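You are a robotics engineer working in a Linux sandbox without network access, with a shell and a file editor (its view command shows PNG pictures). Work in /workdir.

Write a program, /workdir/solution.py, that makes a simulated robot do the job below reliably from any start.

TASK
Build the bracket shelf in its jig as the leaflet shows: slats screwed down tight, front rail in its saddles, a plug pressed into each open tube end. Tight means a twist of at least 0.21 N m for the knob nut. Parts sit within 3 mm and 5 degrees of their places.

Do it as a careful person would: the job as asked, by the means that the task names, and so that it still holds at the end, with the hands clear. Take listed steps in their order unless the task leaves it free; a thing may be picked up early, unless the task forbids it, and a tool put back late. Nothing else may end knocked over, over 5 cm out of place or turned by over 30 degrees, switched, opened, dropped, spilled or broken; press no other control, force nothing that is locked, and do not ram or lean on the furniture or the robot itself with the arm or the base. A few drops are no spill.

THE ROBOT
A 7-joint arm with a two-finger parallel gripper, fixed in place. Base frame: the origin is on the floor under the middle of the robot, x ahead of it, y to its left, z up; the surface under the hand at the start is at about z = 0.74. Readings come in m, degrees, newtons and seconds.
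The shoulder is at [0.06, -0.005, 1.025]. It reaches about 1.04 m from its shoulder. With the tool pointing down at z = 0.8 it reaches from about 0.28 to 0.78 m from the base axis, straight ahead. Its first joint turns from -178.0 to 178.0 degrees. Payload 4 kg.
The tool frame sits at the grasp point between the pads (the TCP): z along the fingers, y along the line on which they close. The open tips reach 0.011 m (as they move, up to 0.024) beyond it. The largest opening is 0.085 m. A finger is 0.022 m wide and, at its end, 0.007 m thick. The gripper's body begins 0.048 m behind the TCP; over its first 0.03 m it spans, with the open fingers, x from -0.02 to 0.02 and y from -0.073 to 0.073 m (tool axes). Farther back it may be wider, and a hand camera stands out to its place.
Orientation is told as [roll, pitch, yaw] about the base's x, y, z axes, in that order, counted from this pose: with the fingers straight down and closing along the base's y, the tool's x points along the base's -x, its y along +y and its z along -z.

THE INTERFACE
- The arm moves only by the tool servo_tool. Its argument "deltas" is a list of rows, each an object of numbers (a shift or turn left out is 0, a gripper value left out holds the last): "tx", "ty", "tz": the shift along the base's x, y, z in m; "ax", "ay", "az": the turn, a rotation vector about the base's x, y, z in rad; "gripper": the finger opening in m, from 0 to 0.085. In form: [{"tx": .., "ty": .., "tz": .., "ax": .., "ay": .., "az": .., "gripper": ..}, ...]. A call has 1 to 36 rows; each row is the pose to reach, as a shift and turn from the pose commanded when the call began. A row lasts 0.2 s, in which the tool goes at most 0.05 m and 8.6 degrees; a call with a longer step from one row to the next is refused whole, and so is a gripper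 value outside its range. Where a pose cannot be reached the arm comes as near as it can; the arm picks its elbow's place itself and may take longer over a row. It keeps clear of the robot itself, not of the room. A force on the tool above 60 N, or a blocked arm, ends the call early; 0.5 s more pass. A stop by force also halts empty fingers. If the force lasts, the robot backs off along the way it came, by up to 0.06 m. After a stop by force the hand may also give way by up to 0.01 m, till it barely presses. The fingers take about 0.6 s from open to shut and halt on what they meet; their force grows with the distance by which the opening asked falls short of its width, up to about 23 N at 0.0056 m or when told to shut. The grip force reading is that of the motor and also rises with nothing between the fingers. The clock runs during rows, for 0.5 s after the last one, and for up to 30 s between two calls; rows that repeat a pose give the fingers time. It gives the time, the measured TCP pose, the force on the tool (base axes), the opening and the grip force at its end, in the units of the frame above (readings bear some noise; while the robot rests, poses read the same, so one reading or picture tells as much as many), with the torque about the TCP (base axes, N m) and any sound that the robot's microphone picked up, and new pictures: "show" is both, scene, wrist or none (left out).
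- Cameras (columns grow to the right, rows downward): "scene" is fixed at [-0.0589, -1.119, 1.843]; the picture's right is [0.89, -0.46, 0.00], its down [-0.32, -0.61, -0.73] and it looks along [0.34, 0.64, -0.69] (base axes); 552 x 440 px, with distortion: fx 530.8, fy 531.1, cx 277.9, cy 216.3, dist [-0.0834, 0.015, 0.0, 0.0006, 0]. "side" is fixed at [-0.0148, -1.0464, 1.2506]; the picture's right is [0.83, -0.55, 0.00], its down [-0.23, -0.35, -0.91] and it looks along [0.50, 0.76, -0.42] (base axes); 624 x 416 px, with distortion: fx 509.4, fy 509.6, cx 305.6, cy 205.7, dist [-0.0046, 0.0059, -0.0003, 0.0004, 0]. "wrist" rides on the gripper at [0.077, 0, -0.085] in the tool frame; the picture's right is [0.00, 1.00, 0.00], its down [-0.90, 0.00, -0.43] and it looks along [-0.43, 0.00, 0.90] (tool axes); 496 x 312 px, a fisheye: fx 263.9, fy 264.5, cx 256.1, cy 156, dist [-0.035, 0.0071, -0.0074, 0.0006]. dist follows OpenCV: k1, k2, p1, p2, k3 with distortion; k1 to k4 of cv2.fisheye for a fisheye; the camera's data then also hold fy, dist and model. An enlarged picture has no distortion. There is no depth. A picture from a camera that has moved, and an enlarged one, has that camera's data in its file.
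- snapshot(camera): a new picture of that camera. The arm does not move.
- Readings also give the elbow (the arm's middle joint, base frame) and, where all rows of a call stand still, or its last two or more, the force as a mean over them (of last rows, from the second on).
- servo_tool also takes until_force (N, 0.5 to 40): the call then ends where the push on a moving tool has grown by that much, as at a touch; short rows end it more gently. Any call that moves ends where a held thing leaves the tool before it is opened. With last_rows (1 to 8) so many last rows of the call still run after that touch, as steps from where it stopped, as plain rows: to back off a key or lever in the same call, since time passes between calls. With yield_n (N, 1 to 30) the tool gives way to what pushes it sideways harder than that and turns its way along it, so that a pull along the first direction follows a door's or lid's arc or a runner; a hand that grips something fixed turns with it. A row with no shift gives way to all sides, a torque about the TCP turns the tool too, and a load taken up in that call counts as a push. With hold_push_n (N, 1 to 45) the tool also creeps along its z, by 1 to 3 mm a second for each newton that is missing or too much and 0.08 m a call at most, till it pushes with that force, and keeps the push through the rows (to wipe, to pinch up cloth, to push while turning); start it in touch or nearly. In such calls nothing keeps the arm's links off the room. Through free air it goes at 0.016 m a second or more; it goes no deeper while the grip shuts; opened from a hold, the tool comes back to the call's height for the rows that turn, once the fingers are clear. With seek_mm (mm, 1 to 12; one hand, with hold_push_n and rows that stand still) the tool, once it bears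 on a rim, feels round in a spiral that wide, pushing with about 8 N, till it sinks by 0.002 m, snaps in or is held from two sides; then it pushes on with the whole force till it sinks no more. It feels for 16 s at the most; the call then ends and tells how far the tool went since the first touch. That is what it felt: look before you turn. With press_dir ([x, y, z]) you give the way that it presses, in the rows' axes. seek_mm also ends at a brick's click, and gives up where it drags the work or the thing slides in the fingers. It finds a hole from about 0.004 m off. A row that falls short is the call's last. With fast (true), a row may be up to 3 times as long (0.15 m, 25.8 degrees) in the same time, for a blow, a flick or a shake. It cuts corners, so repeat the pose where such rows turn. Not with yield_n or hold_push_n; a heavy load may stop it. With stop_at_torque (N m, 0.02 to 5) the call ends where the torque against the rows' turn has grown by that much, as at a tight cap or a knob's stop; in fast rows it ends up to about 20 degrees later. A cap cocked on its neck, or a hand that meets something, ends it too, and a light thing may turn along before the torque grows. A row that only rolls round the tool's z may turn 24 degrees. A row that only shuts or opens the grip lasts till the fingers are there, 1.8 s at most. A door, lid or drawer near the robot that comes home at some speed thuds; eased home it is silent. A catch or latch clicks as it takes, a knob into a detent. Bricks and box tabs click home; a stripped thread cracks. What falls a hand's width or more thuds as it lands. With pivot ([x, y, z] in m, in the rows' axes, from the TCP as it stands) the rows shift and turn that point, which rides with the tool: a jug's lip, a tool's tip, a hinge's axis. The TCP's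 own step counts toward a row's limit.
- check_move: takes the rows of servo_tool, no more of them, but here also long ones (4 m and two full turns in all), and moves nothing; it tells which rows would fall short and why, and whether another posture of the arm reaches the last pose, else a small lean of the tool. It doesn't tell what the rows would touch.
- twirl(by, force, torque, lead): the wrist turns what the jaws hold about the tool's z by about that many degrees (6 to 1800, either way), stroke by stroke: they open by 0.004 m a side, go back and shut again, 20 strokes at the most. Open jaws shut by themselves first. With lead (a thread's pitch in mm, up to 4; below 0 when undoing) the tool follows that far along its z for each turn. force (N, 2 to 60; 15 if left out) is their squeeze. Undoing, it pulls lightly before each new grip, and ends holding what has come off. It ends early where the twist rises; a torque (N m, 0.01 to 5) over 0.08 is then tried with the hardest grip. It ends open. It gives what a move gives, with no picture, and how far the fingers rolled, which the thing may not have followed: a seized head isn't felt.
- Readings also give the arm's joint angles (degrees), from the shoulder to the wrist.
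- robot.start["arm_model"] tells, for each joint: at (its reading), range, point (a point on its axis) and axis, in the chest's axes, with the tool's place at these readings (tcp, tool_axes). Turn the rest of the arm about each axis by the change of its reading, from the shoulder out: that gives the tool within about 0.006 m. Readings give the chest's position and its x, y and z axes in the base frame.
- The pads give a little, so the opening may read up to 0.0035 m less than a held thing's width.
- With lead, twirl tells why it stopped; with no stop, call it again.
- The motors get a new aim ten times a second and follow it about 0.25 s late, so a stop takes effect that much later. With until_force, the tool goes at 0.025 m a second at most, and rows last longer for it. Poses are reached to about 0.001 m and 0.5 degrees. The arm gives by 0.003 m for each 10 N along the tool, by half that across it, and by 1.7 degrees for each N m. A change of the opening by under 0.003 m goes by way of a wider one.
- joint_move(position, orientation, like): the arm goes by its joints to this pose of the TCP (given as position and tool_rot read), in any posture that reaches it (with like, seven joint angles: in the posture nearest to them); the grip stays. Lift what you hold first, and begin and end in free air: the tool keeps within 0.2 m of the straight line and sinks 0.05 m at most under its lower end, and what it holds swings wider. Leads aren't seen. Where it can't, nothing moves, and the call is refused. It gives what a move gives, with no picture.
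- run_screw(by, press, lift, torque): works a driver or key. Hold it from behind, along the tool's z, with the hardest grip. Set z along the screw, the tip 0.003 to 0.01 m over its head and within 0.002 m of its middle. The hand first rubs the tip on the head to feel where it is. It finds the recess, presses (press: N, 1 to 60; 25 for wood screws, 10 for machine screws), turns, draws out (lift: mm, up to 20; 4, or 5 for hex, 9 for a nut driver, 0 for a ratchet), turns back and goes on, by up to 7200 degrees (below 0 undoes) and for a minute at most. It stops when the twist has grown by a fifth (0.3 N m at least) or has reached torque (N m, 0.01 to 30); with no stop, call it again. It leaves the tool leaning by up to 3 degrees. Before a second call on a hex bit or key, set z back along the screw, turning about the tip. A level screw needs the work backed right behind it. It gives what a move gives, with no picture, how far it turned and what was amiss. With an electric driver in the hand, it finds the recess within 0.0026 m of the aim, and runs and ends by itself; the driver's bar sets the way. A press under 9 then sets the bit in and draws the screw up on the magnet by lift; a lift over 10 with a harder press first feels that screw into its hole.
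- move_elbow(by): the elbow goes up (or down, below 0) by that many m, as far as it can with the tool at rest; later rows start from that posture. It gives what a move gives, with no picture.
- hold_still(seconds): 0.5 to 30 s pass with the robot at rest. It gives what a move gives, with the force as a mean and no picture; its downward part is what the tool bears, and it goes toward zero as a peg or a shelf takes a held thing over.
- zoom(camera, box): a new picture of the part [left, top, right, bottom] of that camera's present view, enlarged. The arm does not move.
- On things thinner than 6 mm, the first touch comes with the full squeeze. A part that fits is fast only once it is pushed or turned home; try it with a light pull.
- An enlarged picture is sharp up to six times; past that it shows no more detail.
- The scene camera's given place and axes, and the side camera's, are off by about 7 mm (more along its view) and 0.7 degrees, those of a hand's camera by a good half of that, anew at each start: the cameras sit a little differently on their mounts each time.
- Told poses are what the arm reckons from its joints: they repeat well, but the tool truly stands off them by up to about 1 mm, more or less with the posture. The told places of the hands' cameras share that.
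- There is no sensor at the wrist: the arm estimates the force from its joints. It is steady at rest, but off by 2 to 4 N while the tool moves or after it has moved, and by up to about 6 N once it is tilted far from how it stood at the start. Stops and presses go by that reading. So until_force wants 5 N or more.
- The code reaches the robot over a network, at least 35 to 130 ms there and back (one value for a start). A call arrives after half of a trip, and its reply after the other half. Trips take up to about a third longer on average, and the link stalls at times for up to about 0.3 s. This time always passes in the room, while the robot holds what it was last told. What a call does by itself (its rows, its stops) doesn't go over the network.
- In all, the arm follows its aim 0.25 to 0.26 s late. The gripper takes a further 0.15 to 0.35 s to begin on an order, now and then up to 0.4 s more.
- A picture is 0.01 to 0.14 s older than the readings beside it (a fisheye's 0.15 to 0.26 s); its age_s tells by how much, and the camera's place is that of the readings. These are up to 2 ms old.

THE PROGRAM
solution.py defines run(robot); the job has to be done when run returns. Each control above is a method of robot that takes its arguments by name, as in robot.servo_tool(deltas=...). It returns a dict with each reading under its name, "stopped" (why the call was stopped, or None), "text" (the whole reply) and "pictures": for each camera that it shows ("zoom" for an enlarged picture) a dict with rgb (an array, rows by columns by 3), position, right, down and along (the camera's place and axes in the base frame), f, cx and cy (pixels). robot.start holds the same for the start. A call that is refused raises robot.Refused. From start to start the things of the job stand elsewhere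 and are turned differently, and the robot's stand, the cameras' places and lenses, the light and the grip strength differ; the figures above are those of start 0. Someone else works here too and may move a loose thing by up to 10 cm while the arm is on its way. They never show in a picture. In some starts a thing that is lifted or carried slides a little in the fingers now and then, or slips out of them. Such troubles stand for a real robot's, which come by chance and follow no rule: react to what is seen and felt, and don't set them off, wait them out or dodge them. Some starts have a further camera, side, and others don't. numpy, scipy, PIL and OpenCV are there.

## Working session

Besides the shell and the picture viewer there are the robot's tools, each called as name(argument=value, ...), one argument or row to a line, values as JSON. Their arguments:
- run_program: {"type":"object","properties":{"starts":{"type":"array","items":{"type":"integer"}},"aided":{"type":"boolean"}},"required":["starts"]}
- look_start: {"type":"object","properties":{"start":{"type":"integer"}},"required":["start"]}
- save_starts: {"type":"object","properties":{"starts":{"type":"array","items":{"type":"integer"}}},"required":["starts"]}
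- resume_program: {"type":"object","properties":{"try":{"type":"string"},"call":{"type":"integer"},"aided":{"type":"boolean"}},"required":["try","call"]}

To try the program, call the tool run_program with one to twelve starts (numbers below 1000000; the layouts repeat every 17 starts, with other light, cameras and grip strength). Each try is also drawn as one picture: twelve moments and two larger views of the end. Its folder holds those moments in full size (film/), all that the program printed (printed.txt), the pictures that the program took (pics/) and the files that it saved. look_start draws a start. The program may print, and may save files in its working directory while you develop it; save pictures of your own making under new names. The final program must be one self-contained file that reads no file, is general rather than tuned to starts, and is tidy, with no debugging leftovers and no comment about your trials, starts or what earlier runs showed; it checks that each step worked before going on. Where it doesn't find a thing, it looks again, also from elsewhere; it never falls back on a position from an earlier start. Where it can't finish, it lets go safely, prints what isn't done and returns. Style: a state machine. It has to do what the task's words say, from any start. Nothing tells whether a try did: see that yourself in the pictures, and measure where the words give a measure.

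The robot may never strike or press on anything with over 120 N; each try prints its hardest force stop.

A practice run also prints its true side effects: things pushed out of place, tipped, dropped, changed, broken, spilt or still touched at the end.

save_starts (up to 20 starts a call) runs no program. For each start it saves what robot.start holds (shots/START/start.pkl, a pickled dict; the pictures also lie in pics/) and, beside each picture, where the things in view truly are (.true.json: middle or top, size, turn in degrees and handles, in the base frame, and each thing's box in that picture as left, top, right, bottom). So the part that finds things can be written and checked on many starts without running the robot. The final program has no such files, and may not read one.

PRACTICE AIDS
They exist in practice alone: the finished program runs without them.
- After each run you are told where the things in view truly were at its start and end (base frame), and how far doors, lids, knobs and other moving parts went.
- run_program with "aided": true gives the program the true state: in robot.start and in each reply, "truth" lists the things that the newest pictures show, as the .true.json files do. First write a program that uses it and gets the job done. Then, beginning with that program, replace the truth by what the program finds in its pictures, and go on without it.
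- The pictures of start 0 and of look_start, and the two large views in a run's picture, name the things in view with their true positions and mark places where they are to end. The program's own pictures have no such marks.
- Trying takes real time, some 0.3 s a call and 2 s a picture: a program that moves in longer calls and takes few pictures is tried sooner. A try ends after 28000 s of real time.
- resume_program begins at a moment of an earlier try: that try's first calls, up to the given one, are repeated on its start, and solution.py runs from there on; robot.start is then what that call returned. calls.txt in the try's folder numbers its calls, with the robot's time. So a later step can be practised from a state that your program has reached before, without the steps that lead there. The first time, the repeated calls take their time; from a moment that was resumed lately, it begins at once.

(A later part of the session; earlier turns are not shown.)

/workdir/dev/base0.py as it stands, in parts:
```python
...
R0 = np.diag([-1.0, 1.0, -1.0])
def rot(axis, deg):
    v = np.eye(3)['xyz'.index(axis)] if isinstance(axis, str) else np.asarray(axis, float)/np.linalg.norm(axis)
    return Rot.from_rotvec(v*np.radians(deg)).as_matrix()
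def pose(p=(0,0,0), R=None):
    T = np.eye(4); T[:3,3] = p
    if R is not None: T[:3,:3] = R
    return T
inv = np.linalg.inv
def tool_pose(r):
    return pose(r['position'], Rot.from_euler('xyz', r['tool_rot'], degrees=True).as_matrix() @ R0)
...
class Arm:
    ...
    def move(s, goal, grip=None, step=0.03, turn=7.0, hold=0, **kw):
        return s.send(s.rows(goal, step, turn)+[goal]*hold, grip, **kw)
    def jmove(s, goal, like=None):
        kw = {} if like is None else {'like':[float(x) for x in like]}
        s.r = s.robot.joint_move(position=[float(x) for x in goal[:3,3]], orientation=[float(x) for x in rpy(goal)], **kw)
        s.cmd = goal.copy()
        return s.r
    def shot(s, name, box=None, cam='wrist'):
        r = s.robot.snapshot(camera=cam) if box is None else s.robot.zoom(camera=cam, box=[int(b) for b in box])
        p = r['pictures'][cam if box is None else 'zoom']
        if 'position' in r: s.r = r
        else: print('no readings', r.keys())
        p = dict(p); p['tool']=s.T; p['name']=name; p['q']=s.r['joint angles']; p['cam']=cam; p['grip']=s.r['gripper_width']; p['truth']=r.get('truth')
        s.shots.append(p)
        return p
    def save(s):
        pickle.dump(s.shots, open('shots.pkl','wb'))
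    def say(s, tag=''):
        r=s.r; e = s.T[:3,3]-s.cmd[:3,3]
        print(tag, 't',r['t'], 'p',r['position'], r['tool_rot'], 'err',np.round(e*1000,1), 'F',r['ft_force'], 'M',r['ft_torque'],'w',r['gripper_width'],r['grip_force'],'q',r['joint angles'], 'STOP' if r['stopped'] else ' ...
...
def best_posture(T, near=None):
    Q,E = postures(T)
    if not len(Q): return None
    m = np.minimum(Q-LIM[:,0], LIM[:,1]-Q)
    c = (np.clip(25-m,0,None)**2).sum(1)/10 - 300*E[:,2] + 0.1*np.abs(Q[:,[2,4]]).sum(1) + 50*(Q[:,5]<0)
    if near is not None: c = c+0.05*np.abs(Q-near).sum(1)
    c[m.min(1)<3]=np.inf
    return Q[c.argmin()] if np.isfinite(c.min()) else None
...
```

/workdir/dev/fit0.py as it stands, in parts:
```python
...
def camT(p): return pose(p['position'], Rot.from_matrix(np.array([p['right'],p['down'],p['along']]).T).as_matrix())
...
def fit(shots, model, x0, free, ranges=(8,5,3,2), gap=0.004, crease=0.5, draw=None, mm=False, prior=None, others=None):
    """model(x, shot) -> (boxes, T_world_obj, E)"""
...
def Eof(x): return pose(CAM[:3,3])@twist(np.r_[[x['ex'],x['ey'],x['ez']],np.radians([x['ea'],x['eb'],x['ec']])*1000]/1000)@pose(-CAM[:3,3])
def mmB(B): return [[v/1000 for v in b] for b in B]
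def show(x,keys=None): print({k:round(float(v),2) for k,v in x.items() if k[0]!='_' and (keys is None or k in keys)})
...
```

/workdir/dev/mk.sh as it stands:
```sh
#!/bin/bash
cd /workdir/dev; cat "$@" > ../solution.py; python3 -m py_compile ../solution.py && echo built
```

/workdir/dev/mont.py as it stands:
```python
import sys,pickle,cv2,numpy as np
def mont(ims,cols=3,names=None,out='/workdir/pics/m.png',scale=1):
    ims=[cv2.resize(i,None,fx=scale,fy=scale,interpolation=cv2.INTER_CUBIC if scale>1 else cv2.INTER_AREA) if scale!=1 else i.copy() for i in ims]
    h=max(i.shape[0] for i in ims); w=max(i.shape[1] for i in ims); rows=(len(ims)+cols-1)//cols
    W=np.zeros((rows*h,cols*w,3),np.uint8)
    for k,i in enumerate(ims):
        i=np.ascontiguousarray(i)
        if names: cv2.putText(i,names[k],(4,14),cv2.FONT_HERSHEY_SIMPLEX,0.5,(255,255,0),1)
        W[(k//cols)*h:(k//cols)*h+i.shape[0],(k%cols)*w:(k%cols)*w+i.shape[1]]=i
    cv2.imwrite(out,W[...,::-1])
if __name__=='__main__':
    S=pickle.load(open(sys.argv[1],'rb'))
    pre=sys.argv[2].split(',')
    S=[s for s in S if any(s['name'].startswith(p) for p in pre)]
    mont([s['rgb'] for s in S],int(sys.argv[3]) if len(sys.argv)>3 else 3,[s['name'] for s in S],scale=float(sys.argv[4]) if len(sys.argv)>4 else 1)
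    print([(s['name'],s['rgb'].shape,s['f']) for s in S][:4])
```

View /workdir/pics/m1.png

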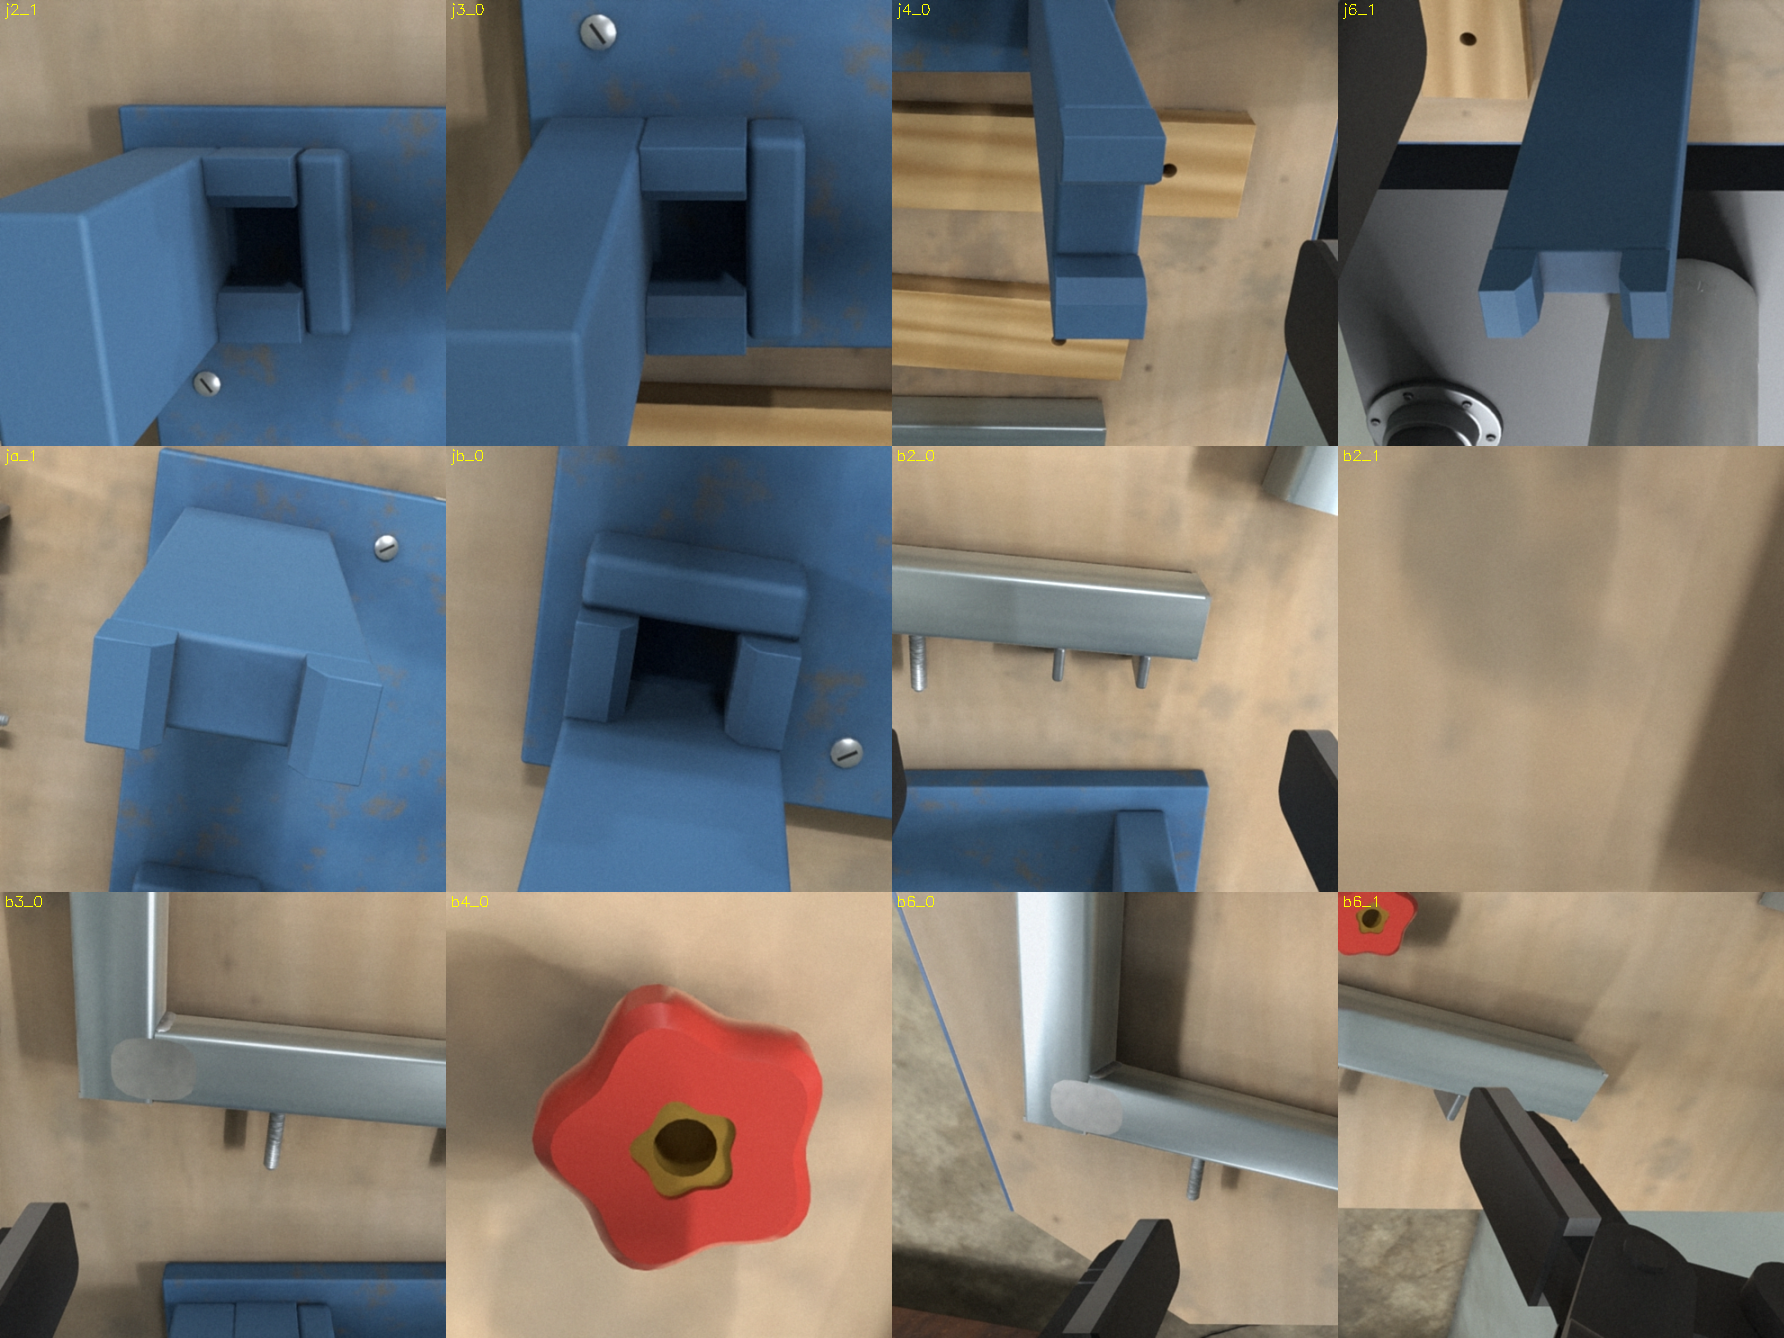

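View /workdir/pics/m.png

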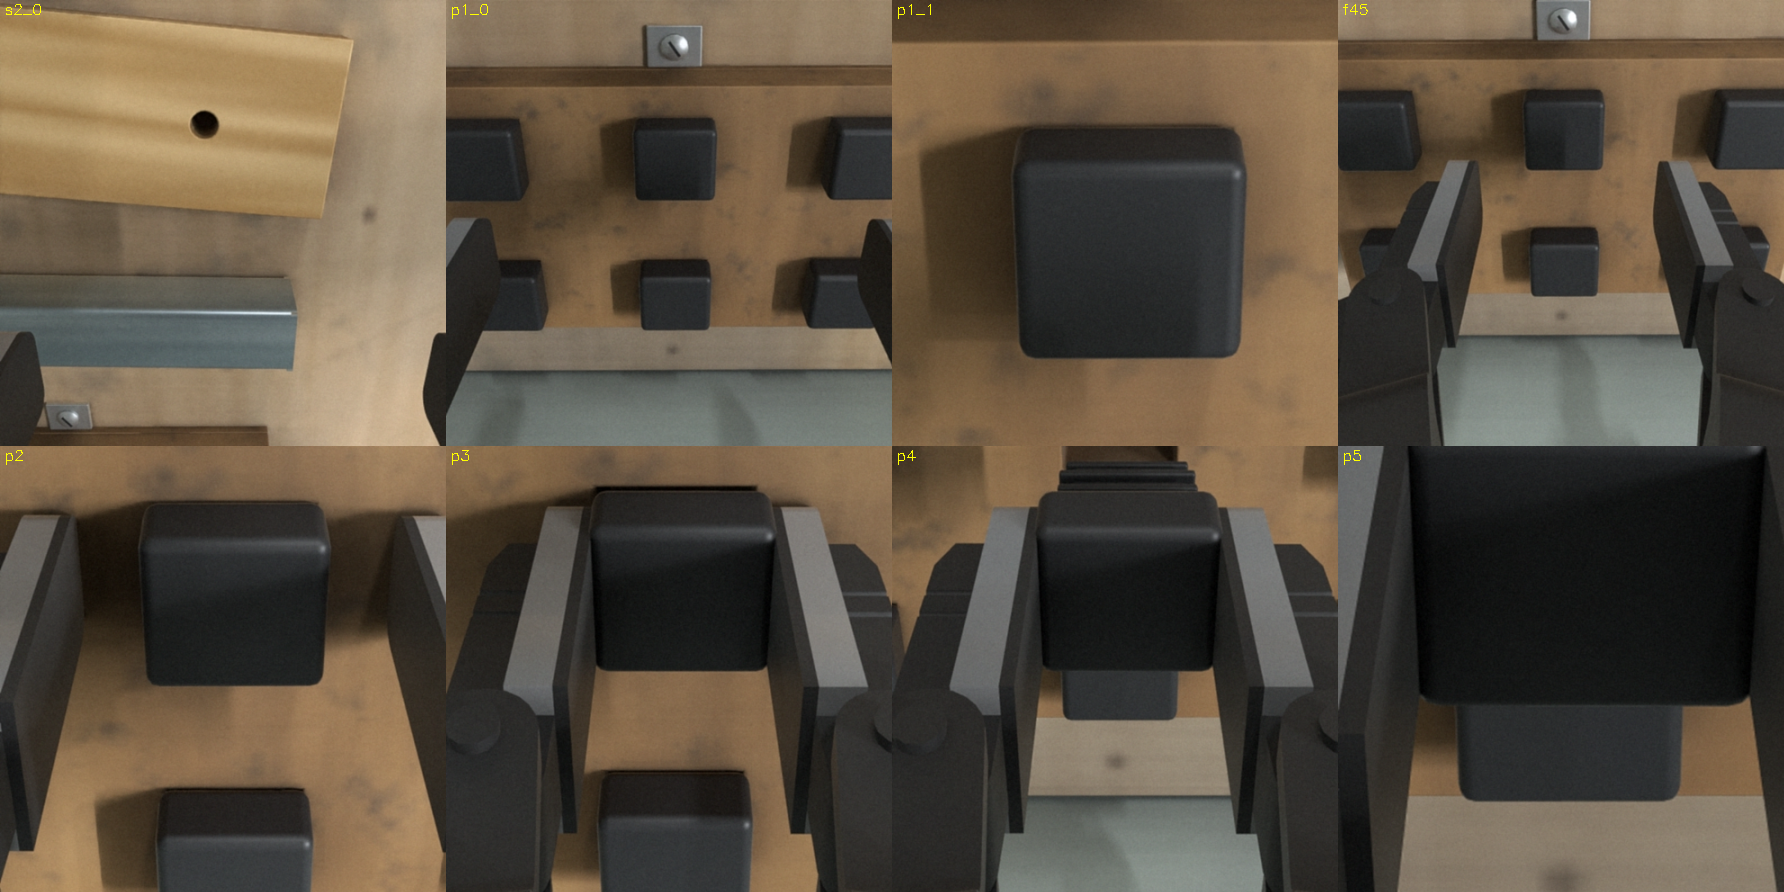

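```bash
cd /workdir/dev && cat > g4.py <<'EOF'
from fit0 import *
S=[s for s in pickle.load(open('../runs/005_start0/shots.pkl','rb')) if s['name'][0] in 'j']
for s in S: print(s['name'], (inv(s['tool'])@camT(s))[:3,3]*1000, end='|')
x=dict(X=519,Y=-102.7,Z=740,yaw=0,ex=0,ey=-1,ez=2,ea=0.15,eb=0,ec=0,px0=-199,px1=46,py=150,pz=12,r=1,r2=2,sy=110,w=28,fx0=-181,fx1=-159,fz=187,ez1=201,ei=13,bx0=13,bx1=39,bz=152,sx0=-28,sx1=-13,sz=35,si=13)
E='ex ey ez ea eb ec'.split()
x=fit(S,jig_model,x,['X','Y','yaw']+E,ranges=(6,4),gap=0.01,mm=True)
show(x)
x=fit(S,jig_model,x,['X','Y','Z','yaw']+E+'px0 px1 py pz sy w fx0 fx1 fz ez1 bx1 bz sx0 sx1 sz si ei'.split(),ranges=(4,2,1.2,1),gap=0.005,draw=1,mm=True,crease=0.2)
show(x); print(x['_res']); mont([x['_ims'][i] for i in (1,2,3,4,7,10,12,13,15)],3); pickle.dump({k:v for k,v in x.items() if k[0]!='_'},open('jig0.pkl','wb'))
EOF
time python3 g4.py
```

```text
j1_0 [ 77.7527   0.6015 -85.0337]|j2_0 [ 77.8      0.7987 -84.6965]|j2_1 [ 77.8      0.7994 -84.7965]|j3_0 [ 77.7529   0.6987 -84.633 ]|j4_0 [ 77.8511   0.6687 -84.9342]|j5_0 [ 76.3486   1.2    -85.0669]|j6_0 [ 76.1517   1.2516 -85.0354]|j6_1 [ 76.1515   1.2514 -85.1354]|j7_0 [ 76.0057  -0.9851 -85.1345]|j8_0 [ 75.6071  -0.5846 -85.0311]|j8_1 [ 75.6071  -0.5846 -85.0311]|j9_0 [ 78.0069  -0.8992 -85.0944]|ja_0 [ 77.4155  -1.0036 -84.9977]|ja_1 [ 77.4155  -1.0036 -84.9977]|ja_2 [ 77.416   -1.0034 -85.0977]|jb_0 [ 77.6629  -1.117  -84.6989]|rng 6 n 3255 med 0.509
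rng 4 n 3257 med 0.474
{'X': 518.01, 'Y': -103.39, 'Z': 740.0, 'yaw': 0.04, 'ex': -2.44, 'ey': -1.36, 'ez': 4.64, 'ea': 0.13, 'eb': 0.14, 'ec': -0.07, 'px0': -199.0, 'px1': 46.0, 'py': 150.0, 'pz': 12.0, 'r': 1.0, 'r2': 2.0, 'sy': 110.0, 'w': 28.0, 'fx0': -181.0, 'fx1': -159.0, 'fz': 187.0, 'ez1': 201.0, 'ei': 13.0, 'bx0': 13.0, 'bx1': 39.0, 'bz': 152.0, 'sx0': -28.0, 'sx1': -13.0, 'sz': 35.0, 'si': 13.0}
rng 4 n 6499 med 0.221
rng 2 n 6497 med 0.194
rng 1.2 n 6562 med 0.184
rng 1 n 6556 med 0.183
{'X': 519.28, 'Y': -103.34, 'Z': 735.64, 'yaw': 0.03, 'ex': -0.84, 'ey': -1.76, 'ez': 12.01, 'ea': 0.11, 'eb': 0.02, 'ec': -0.07, 'px0': -201.12, 'px1': 44.7, 'py': 150.75, 'pz': 7.19, 'r': 1.0, 'r2': 2.0, 'sy': 110.52, 'w': 27.93, 'fx0': -182.76, 'fx1': -161.59, 'fz': 183.56, 'ez1': 198.07, 'ei': 13.39, 'bx0': 13.0, 'bx1': 39.36, 'bz': 148.48, 'sx0': -28.54, 'sx1': -14.09, 'sz': 31.28, 'si': 12.38}
[('j1_0', np.float64(0.27)), ('j2_0', np.float64(0.29)), ('j2_1', np.float64(1.0)), ('j3_0', np.float64(1.03)), ('j4_0', np.float64(1.53)), ('j5_0', np.float64(0.33)), ('j6_0', np.float64(0.34)), ('j6_1', np.float64(0.37)), ('j7_0', np.float64(0.39)), ('j8_0', np.float64(0.33)), ('j8_1', np.float64(0.72)), ('j9_0', np.float64(0.36)), ('ja_0', np.float64(0.32)), ('ja_1', np.float64(0.29)), ('ja_2', np.float64(0.42)), ('jb_0', np.float64(0.84))]
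real	0m10.575s
user	0m15.163s
sys	0m0.168s
```

```bash
cd /workdir/dev && cat > g5.py <<'EOF'
from fit0 import *
S=pickle.load(open('../runs/005_start0/shots.pkl','rb'))+pickle.load(open('../runs/004_start0/shots.pkl','rb'))
CAM=pose([0.077,0,-0.085], np.array([[0,1,0],[-0.9026,0,-0.4305],[-0.4305,0,0.9026]]).T)
for s in S:
    if s['name'].endswith('_0'):
        T=s['tool']@CAM; print(s['name'], s['tool'][:3,3], np.round((camT(s)[:3,3]-T[:3,3])*1000,2), np.round(np.degrees(Rot.from_matrix(camT(s)[:3,:3]@T[:3,:3].T).as_rotvec()),2))
for i in range(17):
    s=pickle.load(open(f'../shots/{i}/start.pkl','rb')); p=s['pictures']['wrist']; print(i,(inv(tool_pose(s))@camT(p))[:3,3]*1000,(inv(tool_pose(s))@camT(p))[:3,2], p['f'],p['cx'],p['cy'],p['dist'])
EOF
python3 g5.py
```

```text
j1_0 [ 0.4507 -0.1001  1.2199] [-0.6  -0.76  0.04] [-0.07 -0.04  0.01]
j2_0 [ 0.4502 -0.2001  1.05  ] [-0.8 -0.8 -0.3] [ 0.01 -0.   -0.01]
j3_0 [ 0.5005 -0.0296  1.    ] [-0.7  -0.76 -0.36] [-0.03 -0.03 -0.01]
j4_0 [ 0.3701 -0.0201  1.0002] [-0.67 -0.85 -0.06] [-0.02 -0.    0.03]
j5_0 [ 0.4497 -0.1002  1.2205] [-0.65 -1.2   0.07] [-0.06  0.02 -0.06]
j6_0 [ 0.55 -0.05  1.05] [-0.85 -1.25  0.03] [-0.05 -0.02 -0.02]
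j7_0 [ 0.4503 -0.0998  1.2207] [-0.99 -0.99  0.14] [-0.04  0.03  0.04]
j8_0 [ 0.3996 -0.0004  1.0504] [-0.59 -1.39  0.04] [ 0.02  0.03 -0.01]
j9_0 [ 0.3603 -0.1995  1.1993] [-0.83 -1.06  0.1 ] [-0.    0.04  0.01]
ja_0 [ 0.3595 -0.1994  1.0294] [-0.23 -1.06 -0.  ] [ 0.01  0.03 -0.03]
jb_0 [ 0.4596 -0.2088  0.9892] [-0.46 -1.21 -0.3 ] [-0.09  0.04 -0.02]
b1_0 [ 0.4205 -0.42    0.9998] [-0.8  -0.9  -0.07] [-0.07  0.01  0.01]
b2_0 [ 0.3701 -0.3299  0.8404] [-0.7  -0.9  -0.17] [-0.09 -0.01 -0.01]
b3_0 [ 0.5205 -0.3397  0.8398] [-0.6  -0.6  -0.07] [-0.05 -0.03  0.02]
b4_0 [ 0.3606 -0.4401  0.81  ] [-0.7  -1.15 -0.2 ] [-0.01  0.02  0.02]
b5_0 [ 0.4207 -0.4605  0.9996] [-0.54 -0.95  0.13] [-0.01 -0.02  0.03]
b6_0 [ 0.361  -0.5702  0.84  ] [-0.74 -1.25 -0.17] [-0.03  0.02  0.03]
s1_0 [0.4391 0.2004 0.9997] [-0.54 -1.21  0.04] [-0.02  0.04  0.  ]
s2_0 [0.3297 0.2503 0.8296] [-0.54 -0.96  0.  ] [-0.06  0.01 -0.02]
p1_0 [0.3979 0.3703 0.8193] [-0.84 -0.76 -0.1 ] [-0.06  0.04 -0.02]
j0_0 [ 0.5461 -0.1101  1.0519] [-0.49 -0.81  0.06] [-0.04 -0.01  0.05]
j45_0 [ 0.5184 -0.042   1.0526] [-0.51 -0.78 -0.2 ] [-0.01  0.01 -0.03]
j90_0 [ 0.4496 -0.0139  1.0524] [-0.55 -1.19  0.06] [0.01 0.03 0.04]
j135_0 [ 0.3812 -0.0413  1.0525] [-0.51 -1.01 -0.14] [-0.07  0.02  0.01]
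j180_0 [ 0.3532 -0.1107  1.053 ] [-0.46 -0.77  0.18] [-0.03  0.06 -0.04]
j225_0 [ 0.3811 -0.1779  1.0532] [-0.11 -0.99 -0.09] [-0.04  0.05  0.03]
j270_0 [ 0.4493 -0.2063  1.0527] [-0.65 -0.76 -0.06] [-0.   -0.01 -0.06]
j315_0 [ 0.5181 -0.1789  1.0524] [-0.67 -0.69  0.55] [-0.07 -0.02 -0.05]
k90_0 [0.4507 0.0764 0.9905] [-0.63 -1.42 -0.02] [-0.03  0.01 -0.01]
k135_0 [0.3184 0.0218 0.9898] [-0.54 -1.33 -0.04] [ 0.01 -0.    0.07]
k225_0 [ 0.3184 -0.2409  0.9894] [-0.23 -0.99  0.25] [-0.01  0.02  0.04]
k270_0 [ 0.4498 -0.2963  0.9905] [-0.48 -0.66  0.43] [-0.09  0.01 -0.05]
b90_0 [ 0.4203 -0.3785  0.9566] [-0.49 -1.12 -0.13] [-0.05  0.03  0.03]
b225_0 [ 0.3615 -0.5175  0.9566] [-0.33 -0.91 -0.11] [0.01 0.01 0.  ]
s0_0 [0.502  0.1988 0.9562] [-1.07 -0.95  0.15] [-0.06 -0.03 -0.05]
s90_0 [0.4204 0.2818 0.9567] [-0.81 -1.26 -0.09] [-0.03 -0.02  0.03]
s270_0 [0.4201 0.1182 0.9567] [-0.64 -0.89  0.1 ] [-0.02  0.03  0.03]
p0_0 [0.4163 0.3998 0.854 ] [-0.56 -1.26  0.11] [0.01 0.03 0.01]
p90_0 [0.4061 0.4093 1.0361] [ 0.75 -2.2  -0.11] [-0.38 -0.24 -0.25]
p270_0 [0.3997 0.3832 0.8545] [-0.6  -0.93 -0.15] [-0.01  0.03 -0.06]
0 [ 77.3039  -0.9    -84.9704] [-0.4294 -0.0012  0.9031] 263.9 256.1 156.0 [-0.035   0.0071 -0.0074  0.0006]
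1 [ 76.7453   1.9337 -85.0662] [-0.4303  0.0006  0.9027] 263.9 256.1 156.0 [-0.035   0.0071 -0.0074  0.0006]
2 [ 77.7     -0.2482 -84.8997] [-0.4298  0.0012  0.9029] 263.9 256.1 156.0 [-0.035   0.0071 -0.0074  0.0006]
3 [ 75.1515   0.9    -85.1313] [-0.4303 -0.0012  0.9027] 263.9 256.1 156.0 [-0.035   0.0071 -0.0074  0.0006]
4 [ 77.5   1.5 -85. ] [-0.431   0.0008  0.9023] 263.9 256.1 156.0 [-0.035   0.0071 -0.0074  0.0006]
5 [ 77.9   1.4 -85.2] [-0.4301 -0.0001  0.9028] 263.9 256.1 156.0 [-0.035   0.0071 -0.0074  0.0006]
6 [ 76.5022  -1.315  -85.0978] [-0.4305 -0.0005  0.9026] 263.9 256.1 156.0 [-0.035   0.0071 -0.0074  0.0006]
7 [ 76.9507  -1.0346 -84.6344] [-0.4299  0.0013  0.9029] 263.9 256.1 156.0 [-0.035   0.0071 -0.0074  0.0006]
8 [ 78.1  -1.4 -84.7] [-0.4293 -0.0007  0.9032] 263.9 256.1 156.0 [-0.035   0.0071 -0.0074  0.0006]
9 [ 78.5   0.9 -85.4] [-0.4292 -0.0001  0.9032] 263.9 256.1 156.0 [-0.035   0.0071 -0.0074  0.0006]
10 [ 74.7512   0.2    -85.3306] [-0.4309 -0.0007  0.9024] 263.9 256.1 156.0 [-0.035   0.0071 -0.0074  0.0006]
11 [ 78.3018  -0.9633 -84.9   ] [-0.4305  0.0016  0.9026] 263.9 256.1 156.0 [-0.035   0.0071 -0.0074  0.0006]
12 [ 76.2   1.4 -85. ] [-0.4308  0.0005  0.9025] 263.9 256.1 156.0 [-0.035   0.0071 -0.0074  0.0006]
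13 [ 77.0517   1.8    -85.0346] [-0.4306 -0.0001  0.9025] 263.9 256.1 156.0 [-0.035   0.0071 -0.0074  0.0006]
14 [ 75.8493  -1.3365 -84.8377] [-0.4299  0.0003  0.9029] 263.9 256.1 156.0 [-0.035   0.0071 -0.0074  0.0006]
15 [ 78.2  -1.2 -85.1] [-0.4301  0.001   0.9028] 263.9 256.1 156.0 [-0.035   0.0071 -0.0074  0.0006]
16 [ 78.9  -0.1 -85.4] [-0.4311 -0.0006  0.9023] 263.9 256.1 156.0 [-0.035   0.0071 -0.0074  0.0006]
```

```bash
cd /workdir/dev && cat > g4.py <<'EOF'
from fit0 import *
S=[s for s in pickle.load(open('../runs/005_start0/shots.pkl','rb')) if s['name'][0] in 'j']
S+=[s for s in pickle.load(open('../runs/004_start0/shots.pkl','rb')) if s['name'][0] in 'k']
x=dict(X=519,Y=-103.3,Z=740,yaw=0,ex=-1,ey=-1.6,ez=4,ea=0.12,eb=0,ec=0,px0=-200,px1=45,py=150,pz=12,r=1,r2=2,sy=110,w=28,fx0=-182,fx1=-161,fz=187,ez1=202,ei=13,bx0=13,bx1=39,bz=152,sx0=-28,sx1=-13,sz=35,si=13)
E='ex ey ez ea eb ec'.split()
x=fit(S,jig_model,x,['X','Y','yaw']+E,ranges=(4,),gap=0.01,mm=True)
show(x)
x=fit(S,jig_model,x,['X','Y','Z','yaw']+E+'px0 px1 py sy w fx0 fx1 fz ez1 bx1 bz sx0 sx1 sz si ei r'.split(),ranges=(3,2,1.2,1),gap=0.005,draw=1,mm=True,crease=0.2)
show(x); print([(a,float(b)) for a,b in x['_res']]); mont([x['_ims'][i] for i in (2,3,4,7,10,12,13,15,17)],3); pickle.dump({k:v for k,v in x.items() if k[0]!='_'},open('jig0.pkl','wb'))
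EOF
time python3 g4.py
```

```text
rng 4 n 4643 med 0.404
{'X': 518.85, 'Y': -103.28, 'Z': 740.0, 'yaw': 0.06, 'ex': -2.04, 'ey': -1.35, 'ez': 4.37, 'ea': 0.15, 'eb': 0.1, 'ec': -0.11, 'px0': -200.0, 'px1': 45.0, 'py': 150.0, 'pz': 12.0, 'r': 1.0, 'r2': 2.0, 'sy': 110.0, 'w': 28.0, 'fx0': -182.0, 'fx1': -161.0, 'fz': 187.0, 'ez1': 202.0, 'ei': 13.0, 'bx0': 13.0, 'bx1': 39.0, 'bz': 152.0, 'sx0': -28.0, 'sx1': -13.0, 'sz': 35.0, 'si': 13.0}
rng 3 n 9265 med 0.229
rng 2 n 9204 med 0.216
rng 1.2 n 9110 med 0.208
rng 1 n 9088 med 0.205
{'X': 518.93, 'Y': -103.29, 'Z': 737.65, 'yaw': 0.04, 'ex': -1.16, 'ey': -1.46, 'ez': 6.7, 'ea': 0.13, 'eb': 0.03, 'ec': -0.08, 'px0': -200.48, 'px1': 44.83, 'py': 150.52, 'pz': 12.0, 'r': 2.0, 'r2': 2.0, 'sy': 110.32, 'w': 28.06, 'fx0': -182.48, 'fx1': -160.72, 'fz': 187.38, 'ez1': 202.09, 'ei': 13.2, 'bx0': 13.0, 'bx1': 39.67, 'bz': 152.32, 'sx0': -28.31, 'sx1': -13.77, 'sz': 34.11, 'si': 12.26}
[('j1_0', 0.28), ('j2_0', 0.3), ('j2_1', 0.86), ('j3_0', 0.87), ('j4_0', 0.82), ('j5_0', 0.34), ('j6_0', 0.27), ('j6_1', 0.61), ('j7_0', 0.41), ('j8_0', 0.33), ('j8_1', 0.7), ('j9_0', 0.38), ('ja_0', 0.33), ('ja_1', 0.35), ('ja_2', 0.56), ('jb_0', 0.74), ('k90_0', 0.4), ('k135_0', 0.61), ('k225_0', 0.78), ('k270_0', 0.57)]
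real	0m14.831s
user	0m19.328s
sys	0m0.164s
```

View /workdir/pics/m.png

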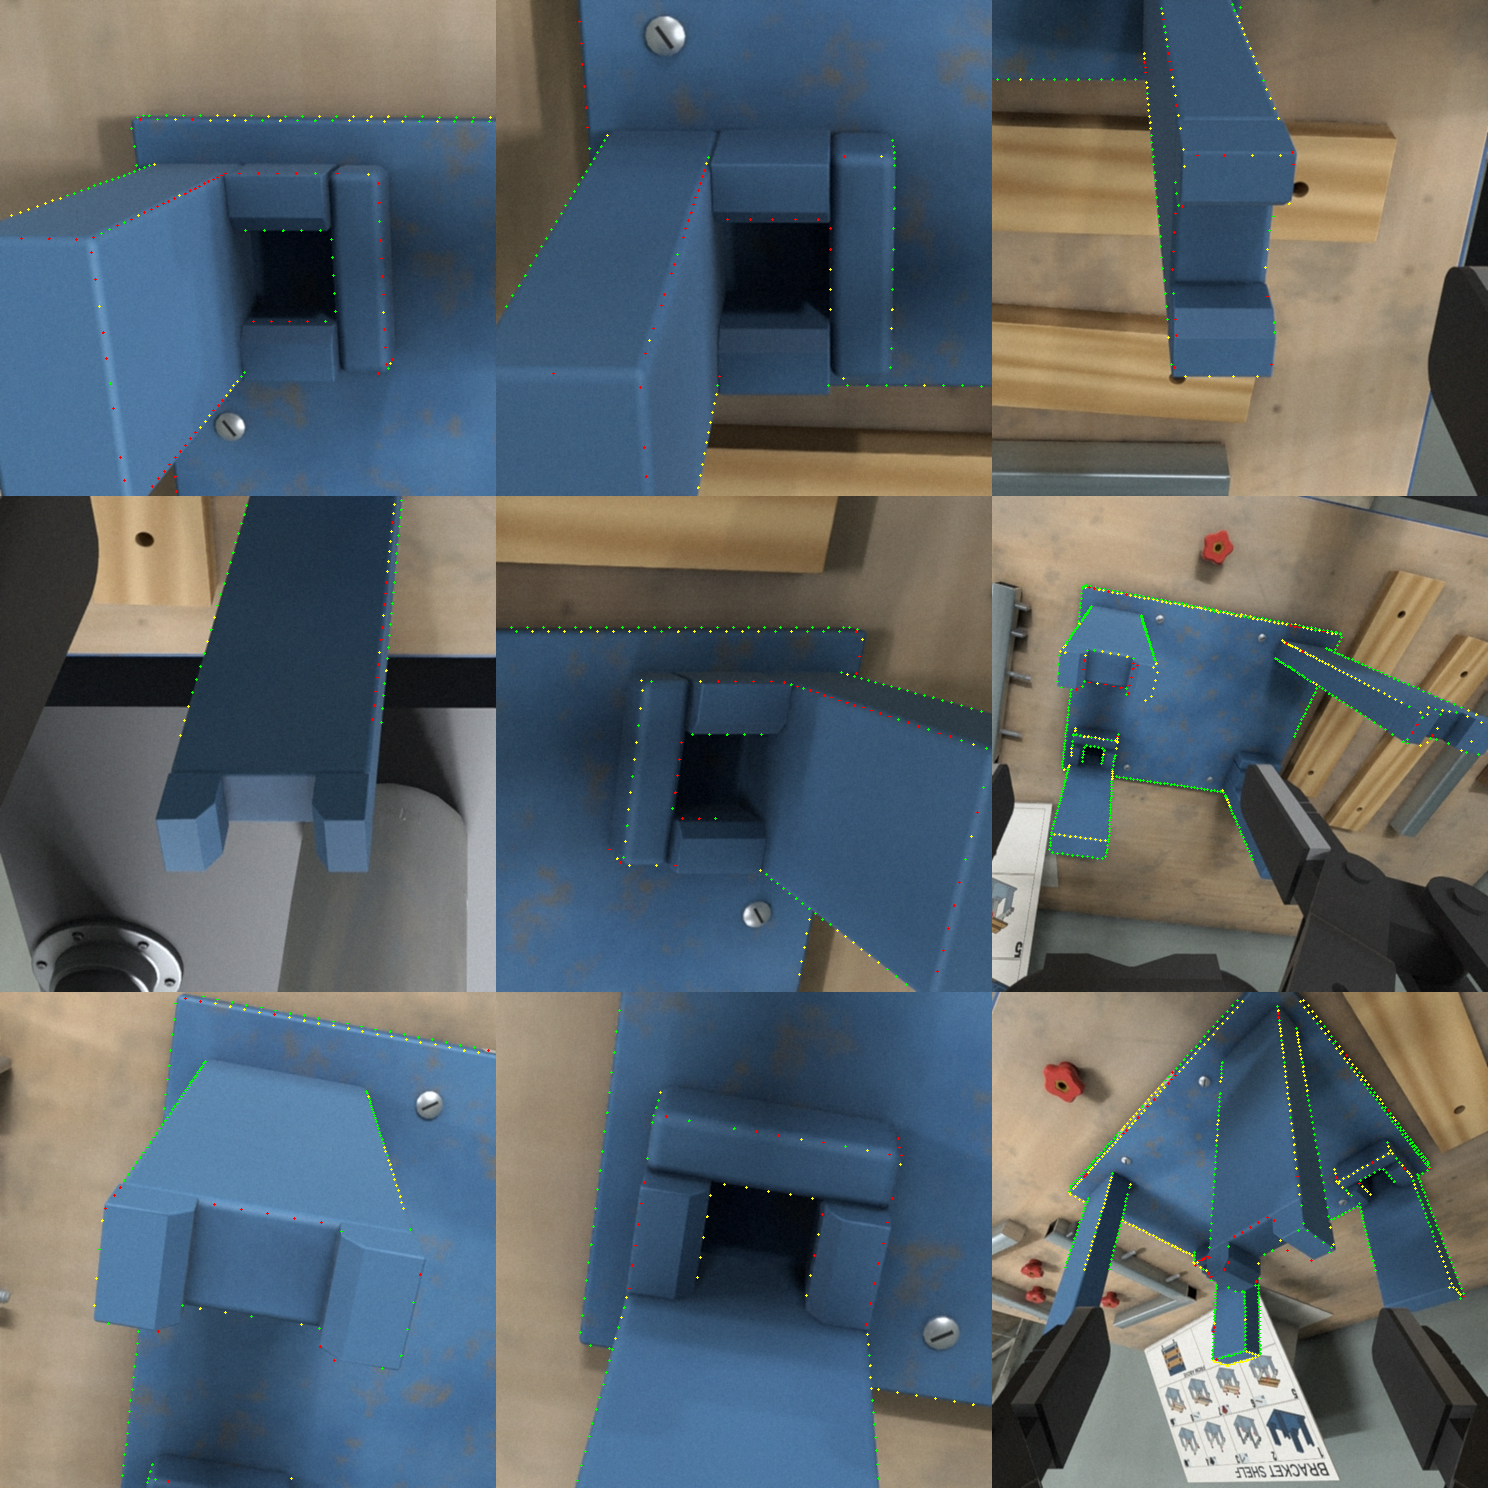

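```bash
cd /workdir/dev && cat > g6.py <<'EOF'
from fit0 import *
A=pickle.load(open('../runs/005_start0/shots.pkl','rb'))
E=dict(ex=-1.6,ey=-1.4,ez=4.4,ea=0.13,eb=0.05,ec=-0.09)
S=[s for s in A if s['name'] in ('b1_0','b2_0','b3_0','b5_0')]
def br(x):
    return mmB([[-12.5,12.5,-12.5,12.5,0,x['H'],x['r']],[x['L'],-12.5,-12.5,12.5,x['H']-25,x['H'],x['r']]]+[[x[k]-3,x[k]+3,-3,3,x['H'],x['H']+x['sh'],2.9] for k in('s1','s2')]+[[x[k]-x['tt'],x[k]+x['tt'],-x['tw'],x['tw'],x['H'],x['H']+x['th'],0.3] for k in('t1','t2')])
def m(x,s): return br(x), pose(np.array([x['X'],x['Y'],x['Z']])/1000,rot('z',x['yaw'])@rot('x',-90)), Eof(x)
# bracket A: bounding-box centre (448,-417), yaw 170
c=np.array([448,-417,752.5]); R=rot('z',-10)@rot('x',-90); o=c-R@np.array([-112.5,0,114])
x=dict(X=o[0],Y=o[1],Z=752.5,yaw=-10,H=200,L=-237.5,r=1.5,s1=-55,s2=-135,sh=28,t1=-187,t2=-217,tt=1.5,tw=10,th=14,**E)
print(o)
x=fit(S,m,x,['X','Y','yaw'],ranges=(10,5),gap=0.005,mm=True); show(x)
x=fit(S,m,x,'X Y Z yaw H L s1 s2 t1 t2 th sh'.split(),ranges=(6,4,2,1),gap=0.002,mm=True,draw=1.5); show(x)
mont(x['_ims'][1:3],2)
EOF
python3 g6.py
```

```text
[ 538.995  -548.8035  752.5   ]
rng 10 n 790 med 1.261
rng 5 n 821 med 0.806
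{'X': 549.16, 'Y': -543.12, 'Z': 752.5, 'yaw': -5.57, 'H': 200.0, 'L': -237.5, 'r': 1.5, 's1': -55.0, 's2': -135.0, 'sh': 28.0, 't1': -187.0, 't2': -217.0, 'tt': 1.5, 'tw': 10.0, 'th': 14.0, 'ex': -1.6, 'ey': -1.4, 'ez': 4.4, 'ea': 0.13, 'eb': 0.05, 'ec': -0.09}
rng 6 n 2086 med 0.739
rng 4 n 2087 med 0.639
rng 2 n 2028 med 0.389
rng 1 n 2014 med 0.372
{'X': 549.27, 'Y': -543.99, 'Z': 752.35, 'yaw': -5.58, 'H': 200.85, 'L': -238.11, 'r': 1.5, 's1': -54.55, 's2': -134.1, 'sh': 27.84, 't1': -186.58, 't2': -219.79, 'tt': 1.5, 'tw': 10.0, 'th': 12.83, 'ex': -1.6, 'ey': -1.4, 'ez': 4.4, 'ea': 0.13, 'eb': 0.05, 'ec': -0.09}
```

View /workdir/pics/m.png

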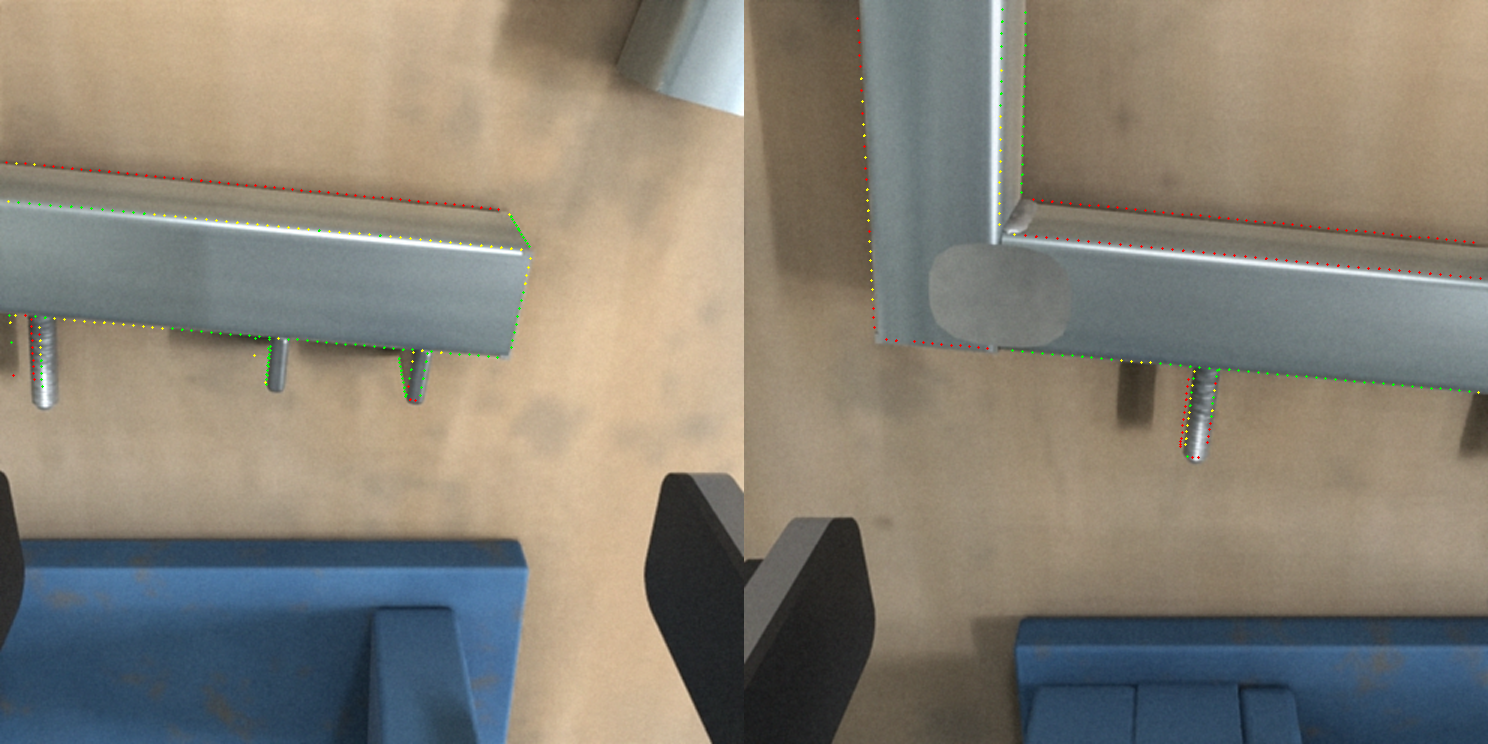

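```bash
cd /workdir/dev && cat > g7.py <<'EOF'
exec(open('g6.py').read().split('# bracket A')[0])
S=[s for s in A if s['name'] in ('b1_0','b6_0','b6_1','b5_0')]
x=dict(X=0,Y=0,Z=752.5,yaw=0,H=200,L=-237.5,r=1.5,s1=-55,s2=-135,sh=28,t1=-187,t2=-220,tt=2,tw=10,th=13,**E)
best=None
for yaw in (165,170,175):
    R=rot('z',yaw)@rot('x',-90); o=np.array([380,-510,752.5])-R@np.array([-112.5,0,114]); x.update(X=o[0],Y=o[1],yaw=yaw)
    y=fit(S,m,x,['X','Y','yaw'],ranges=(12,6,3,1.5),gap=0.005,mm=True); show(y,['X','Y','yaw'])
EOF
python3 g7.py | grep -v "rng [16][2 ]"; cat > t.py <<'EOF'
exec(open('base0.py').read())
J=pose([0.5195,-0.1023,0.74])
for side in (1,-1):
  for cam in (1,-1):
    for tilt in (-30,-15,0,15,30):
        G=pose([-0.075,-0.008,0.1875], rot('z',-tilt)@np.array([[cam,0,0],[0,0,-cam],[0,1,0]]).T)
        print(side,cam,tilt,best_posture(J@pose([0,0.11*side,0.012])@G))
EOF
python3 t.py
```

```text
rng 3 n 609 med 0.487
rng 1.5 n 588 med 0.439
{'X': 300.31, 'Y': -373.99, 'yaw': 165.39}
rng 3 n 609 med 0.485
rng 1.5 n 587 med 0.444
{'X': 300.32, 'Y': -373.99, 'yaw': 165.39}
rng 3 n 545 med 0.839
rng 1.5 n 454 med 0.463
{'X': 289.06, 'Y': -375.5, 'yaw': 168.89}
1 1 -30 [-46.9122  77.5921 -45.7935  69.1267 -18.9912 108.882   36.2666]
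1 1 -15 [-50.0623  69.5556 -31.8257  81.989  -32.1773  99.4812  48.5846]
1 1 0 [-49.353   62.5447 -16.7019  95.3647 -46.6386  94.8335  63.1881]
1 1 15 [-48.5136  58.4643  -5.7545 109.0503 -59.2226  92.2335  76.6631]
1 1 30 [-49.4297  57.0623   0.     122.9208 -70.5703  90.0056  89.9841]
1 -1 -30 [ -46.9122   77.5921  -45.7935   69.1267  -18.9912  108.882  -143.7334]
1 -1 -15 [ -50.0623   69.5556  -31.8257   81.989   -32.1773   99.4812 -131.4154]
1 -1 0 [ -49.353    62.5447  -16.7019   95.3647  -46.6386   94.8335 -116.8119]
1 -1 15 [ -48.5136   58.4643   -5.7545  109.0503  -59.2226   92.2335 -103.3369]
1 -1 30 [-49.4297  57.0623   0.     122.9208 -70.5703  90.0056 -90.0159]
-1 1 -30 None
-1 1 -15 None
-1 1 0 [-73.2445  86.0934 -59.3989  52.7848 -12.8323 113.9929  23.4285]
-1 1 15 [-76.3527  74.3973 -36.1288  69.2455 -32.6028 102.3264  40.3198]
-1 1 30 [-77.1748  66.193  -21.6678  85.075  -48.0327  94.6845  54.6064]
-1 -1 -30 None
-1 -1 -15 None
-1 -1 0 [ -73.2445   86.0934  -59.3989   52.7848  -12.8323  113.9929 -156.5715]
-1 -1 15 [ -76.3527   74.3973  -36.1288   69.2455  -32.6028  102.3264 -139.6802]
-1 -1 30 [ -77.1748   66.193   -21.6678   85.075   -48.0327   94.6845 -125.3936]
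```

```bash
cd /workdir/dev && cat > e2lib.py <<'EOF'
J=pose([0.5195,-0.1023,0.74],rot('z',0.05))
def D(x,y,z,yaw,tilt=0): return pose([x,y,z], rot('z',yaw)@rot('y',tilt)@R0)
def up(T,dz): return pose([0,0,dz])@T
def along(T,d): return T@pose([0,0,d])
def fly(a,T,z=1.05):
    if a.T[2,3]<z-0.01:
        U=a.T; U[2,3]=z; a.cmd=a.T; a.move(U)
    H=T.copy(); H[2,3]=max(T[2,3],z)
    a.jmove(H,best_posture(H,best_posture(T,np.array(a.r['joint angles'])))); a.cmd=a.T
    a.move(T,hold=1)
def scene(a,name,pt,half=46,cam='side'):
    p=a.cams[cam]; c=np.array([p['right'],p['down'],p['along']])@(np.asarray(pt)-p['position']); u=c[:2]/c[2]*p['f']+[p['cx'],p['cy']]
    return a.shot(name,[u[0]-half,u[1]-half*0.7,u[0]+half,u[1]+half*0.7],cam)
CAMS={'side':dict(position=np.array([-0.0148,-1.0464,1.2506]),right=[0.8343,-0.5513,0],down=[-0.2324,-0.3518,-0.9068],along=[0.4999,0.7565,-0.4216],f=509.4,cx=305.6,cy=205.7),
'scene':dict(position=np.array([-0.0589,-1.119,1.843]),right=[0.886,-0.4636,0],down=[-0.3183,-0.6083,-0.7271],along=[0.3371,0.6442,-0.6866],f=530.8,cx=277.9,cy=216.3)}
Arm.cams=CAMS
EOF
cat > e2.py <<'EOF'
def run(robot):
    a = Arm(robot)
    BA=pose([0.5499,-0.5430,0.7525],rot('z',-5.58)@rot('x',-90)); BB=pose([0.3009,-0.3730,0.7525],rot('z',165.39)@rot('x',-90))
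    for B,side,tilt,cam in ((BB,1,0,1),(BA,-1,20,1)):
        G=pose([-0.078,0.0125-0.003-0.011*np.sin(np.radians(tilt)),0.1875], rot('z',-tilt)@np.array([[cam,0,0],[0,0,-cam],[0,1,0]]).T)@pose([0,0,-0.0234])
        P=B@G
        a.move(a.cmd,grip=0.045)
        fly(a,along(P,-0.06)); a.say('over')
        a.move(P,step=0.015,hold=1); a.say('at'); 
        a.move(a.cmd,grip=0); a.move(a.cmd,hold=2); a.say('grip'); a.shot('g',[100,20,400,310])
        a.move(up(P,0.05),step=0.01,hold=2); a.say('lift'); a.shot('l',[100,20,400,310])
        H=P.copy(); H[2,3]=1.1; a.move(H); 
        S=J@pose([0,0.11*side,0.012]); Q=pose([-0.015,0,0.14])@S@G
        a.jmove(Q,best_posture(Q,best_posture(S@G))); a.cmd=a.T; a.say('turned')
        a.move(pose([-0.015,0,0.035])@S@G,hold=3); a.say('hover'); a.shot('h'); a.shot('h1',[100,20,400,310]); scene(a,'hs',S[:3,3]+[-0.08,0,0.1],90);scene(a,'hs2',S[:3,3]+[0,0,0.03],52)
        a.move(pose([-0.0003,0,0.035])@S@G,hold=1); a.say('hover2')
        a.move(up(S@G,-0.003),until_force=10,step=0.005); a.say('down'); print((inv(S@G)@a.T)[:3,3], a.r['text'].split('chest')[0][-300:])
        a.move(a.cmd,hold=2); a.say('held')
        scene(a,'in',S[:3,3]+[-0.08,0,0.1],90)
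        a.move(a.cmd,grip=0.045);a.say('open')
        a.move(along(a.cmd,-0.06)); a.move(up(a.cmd,0.15))
        scene(a,'out',S[:3,3]+[-0.08,0,0.1],90)
    a.save()
EOF
./mk.sh base0.py e2lib.py e2.py
```

```text
built
```

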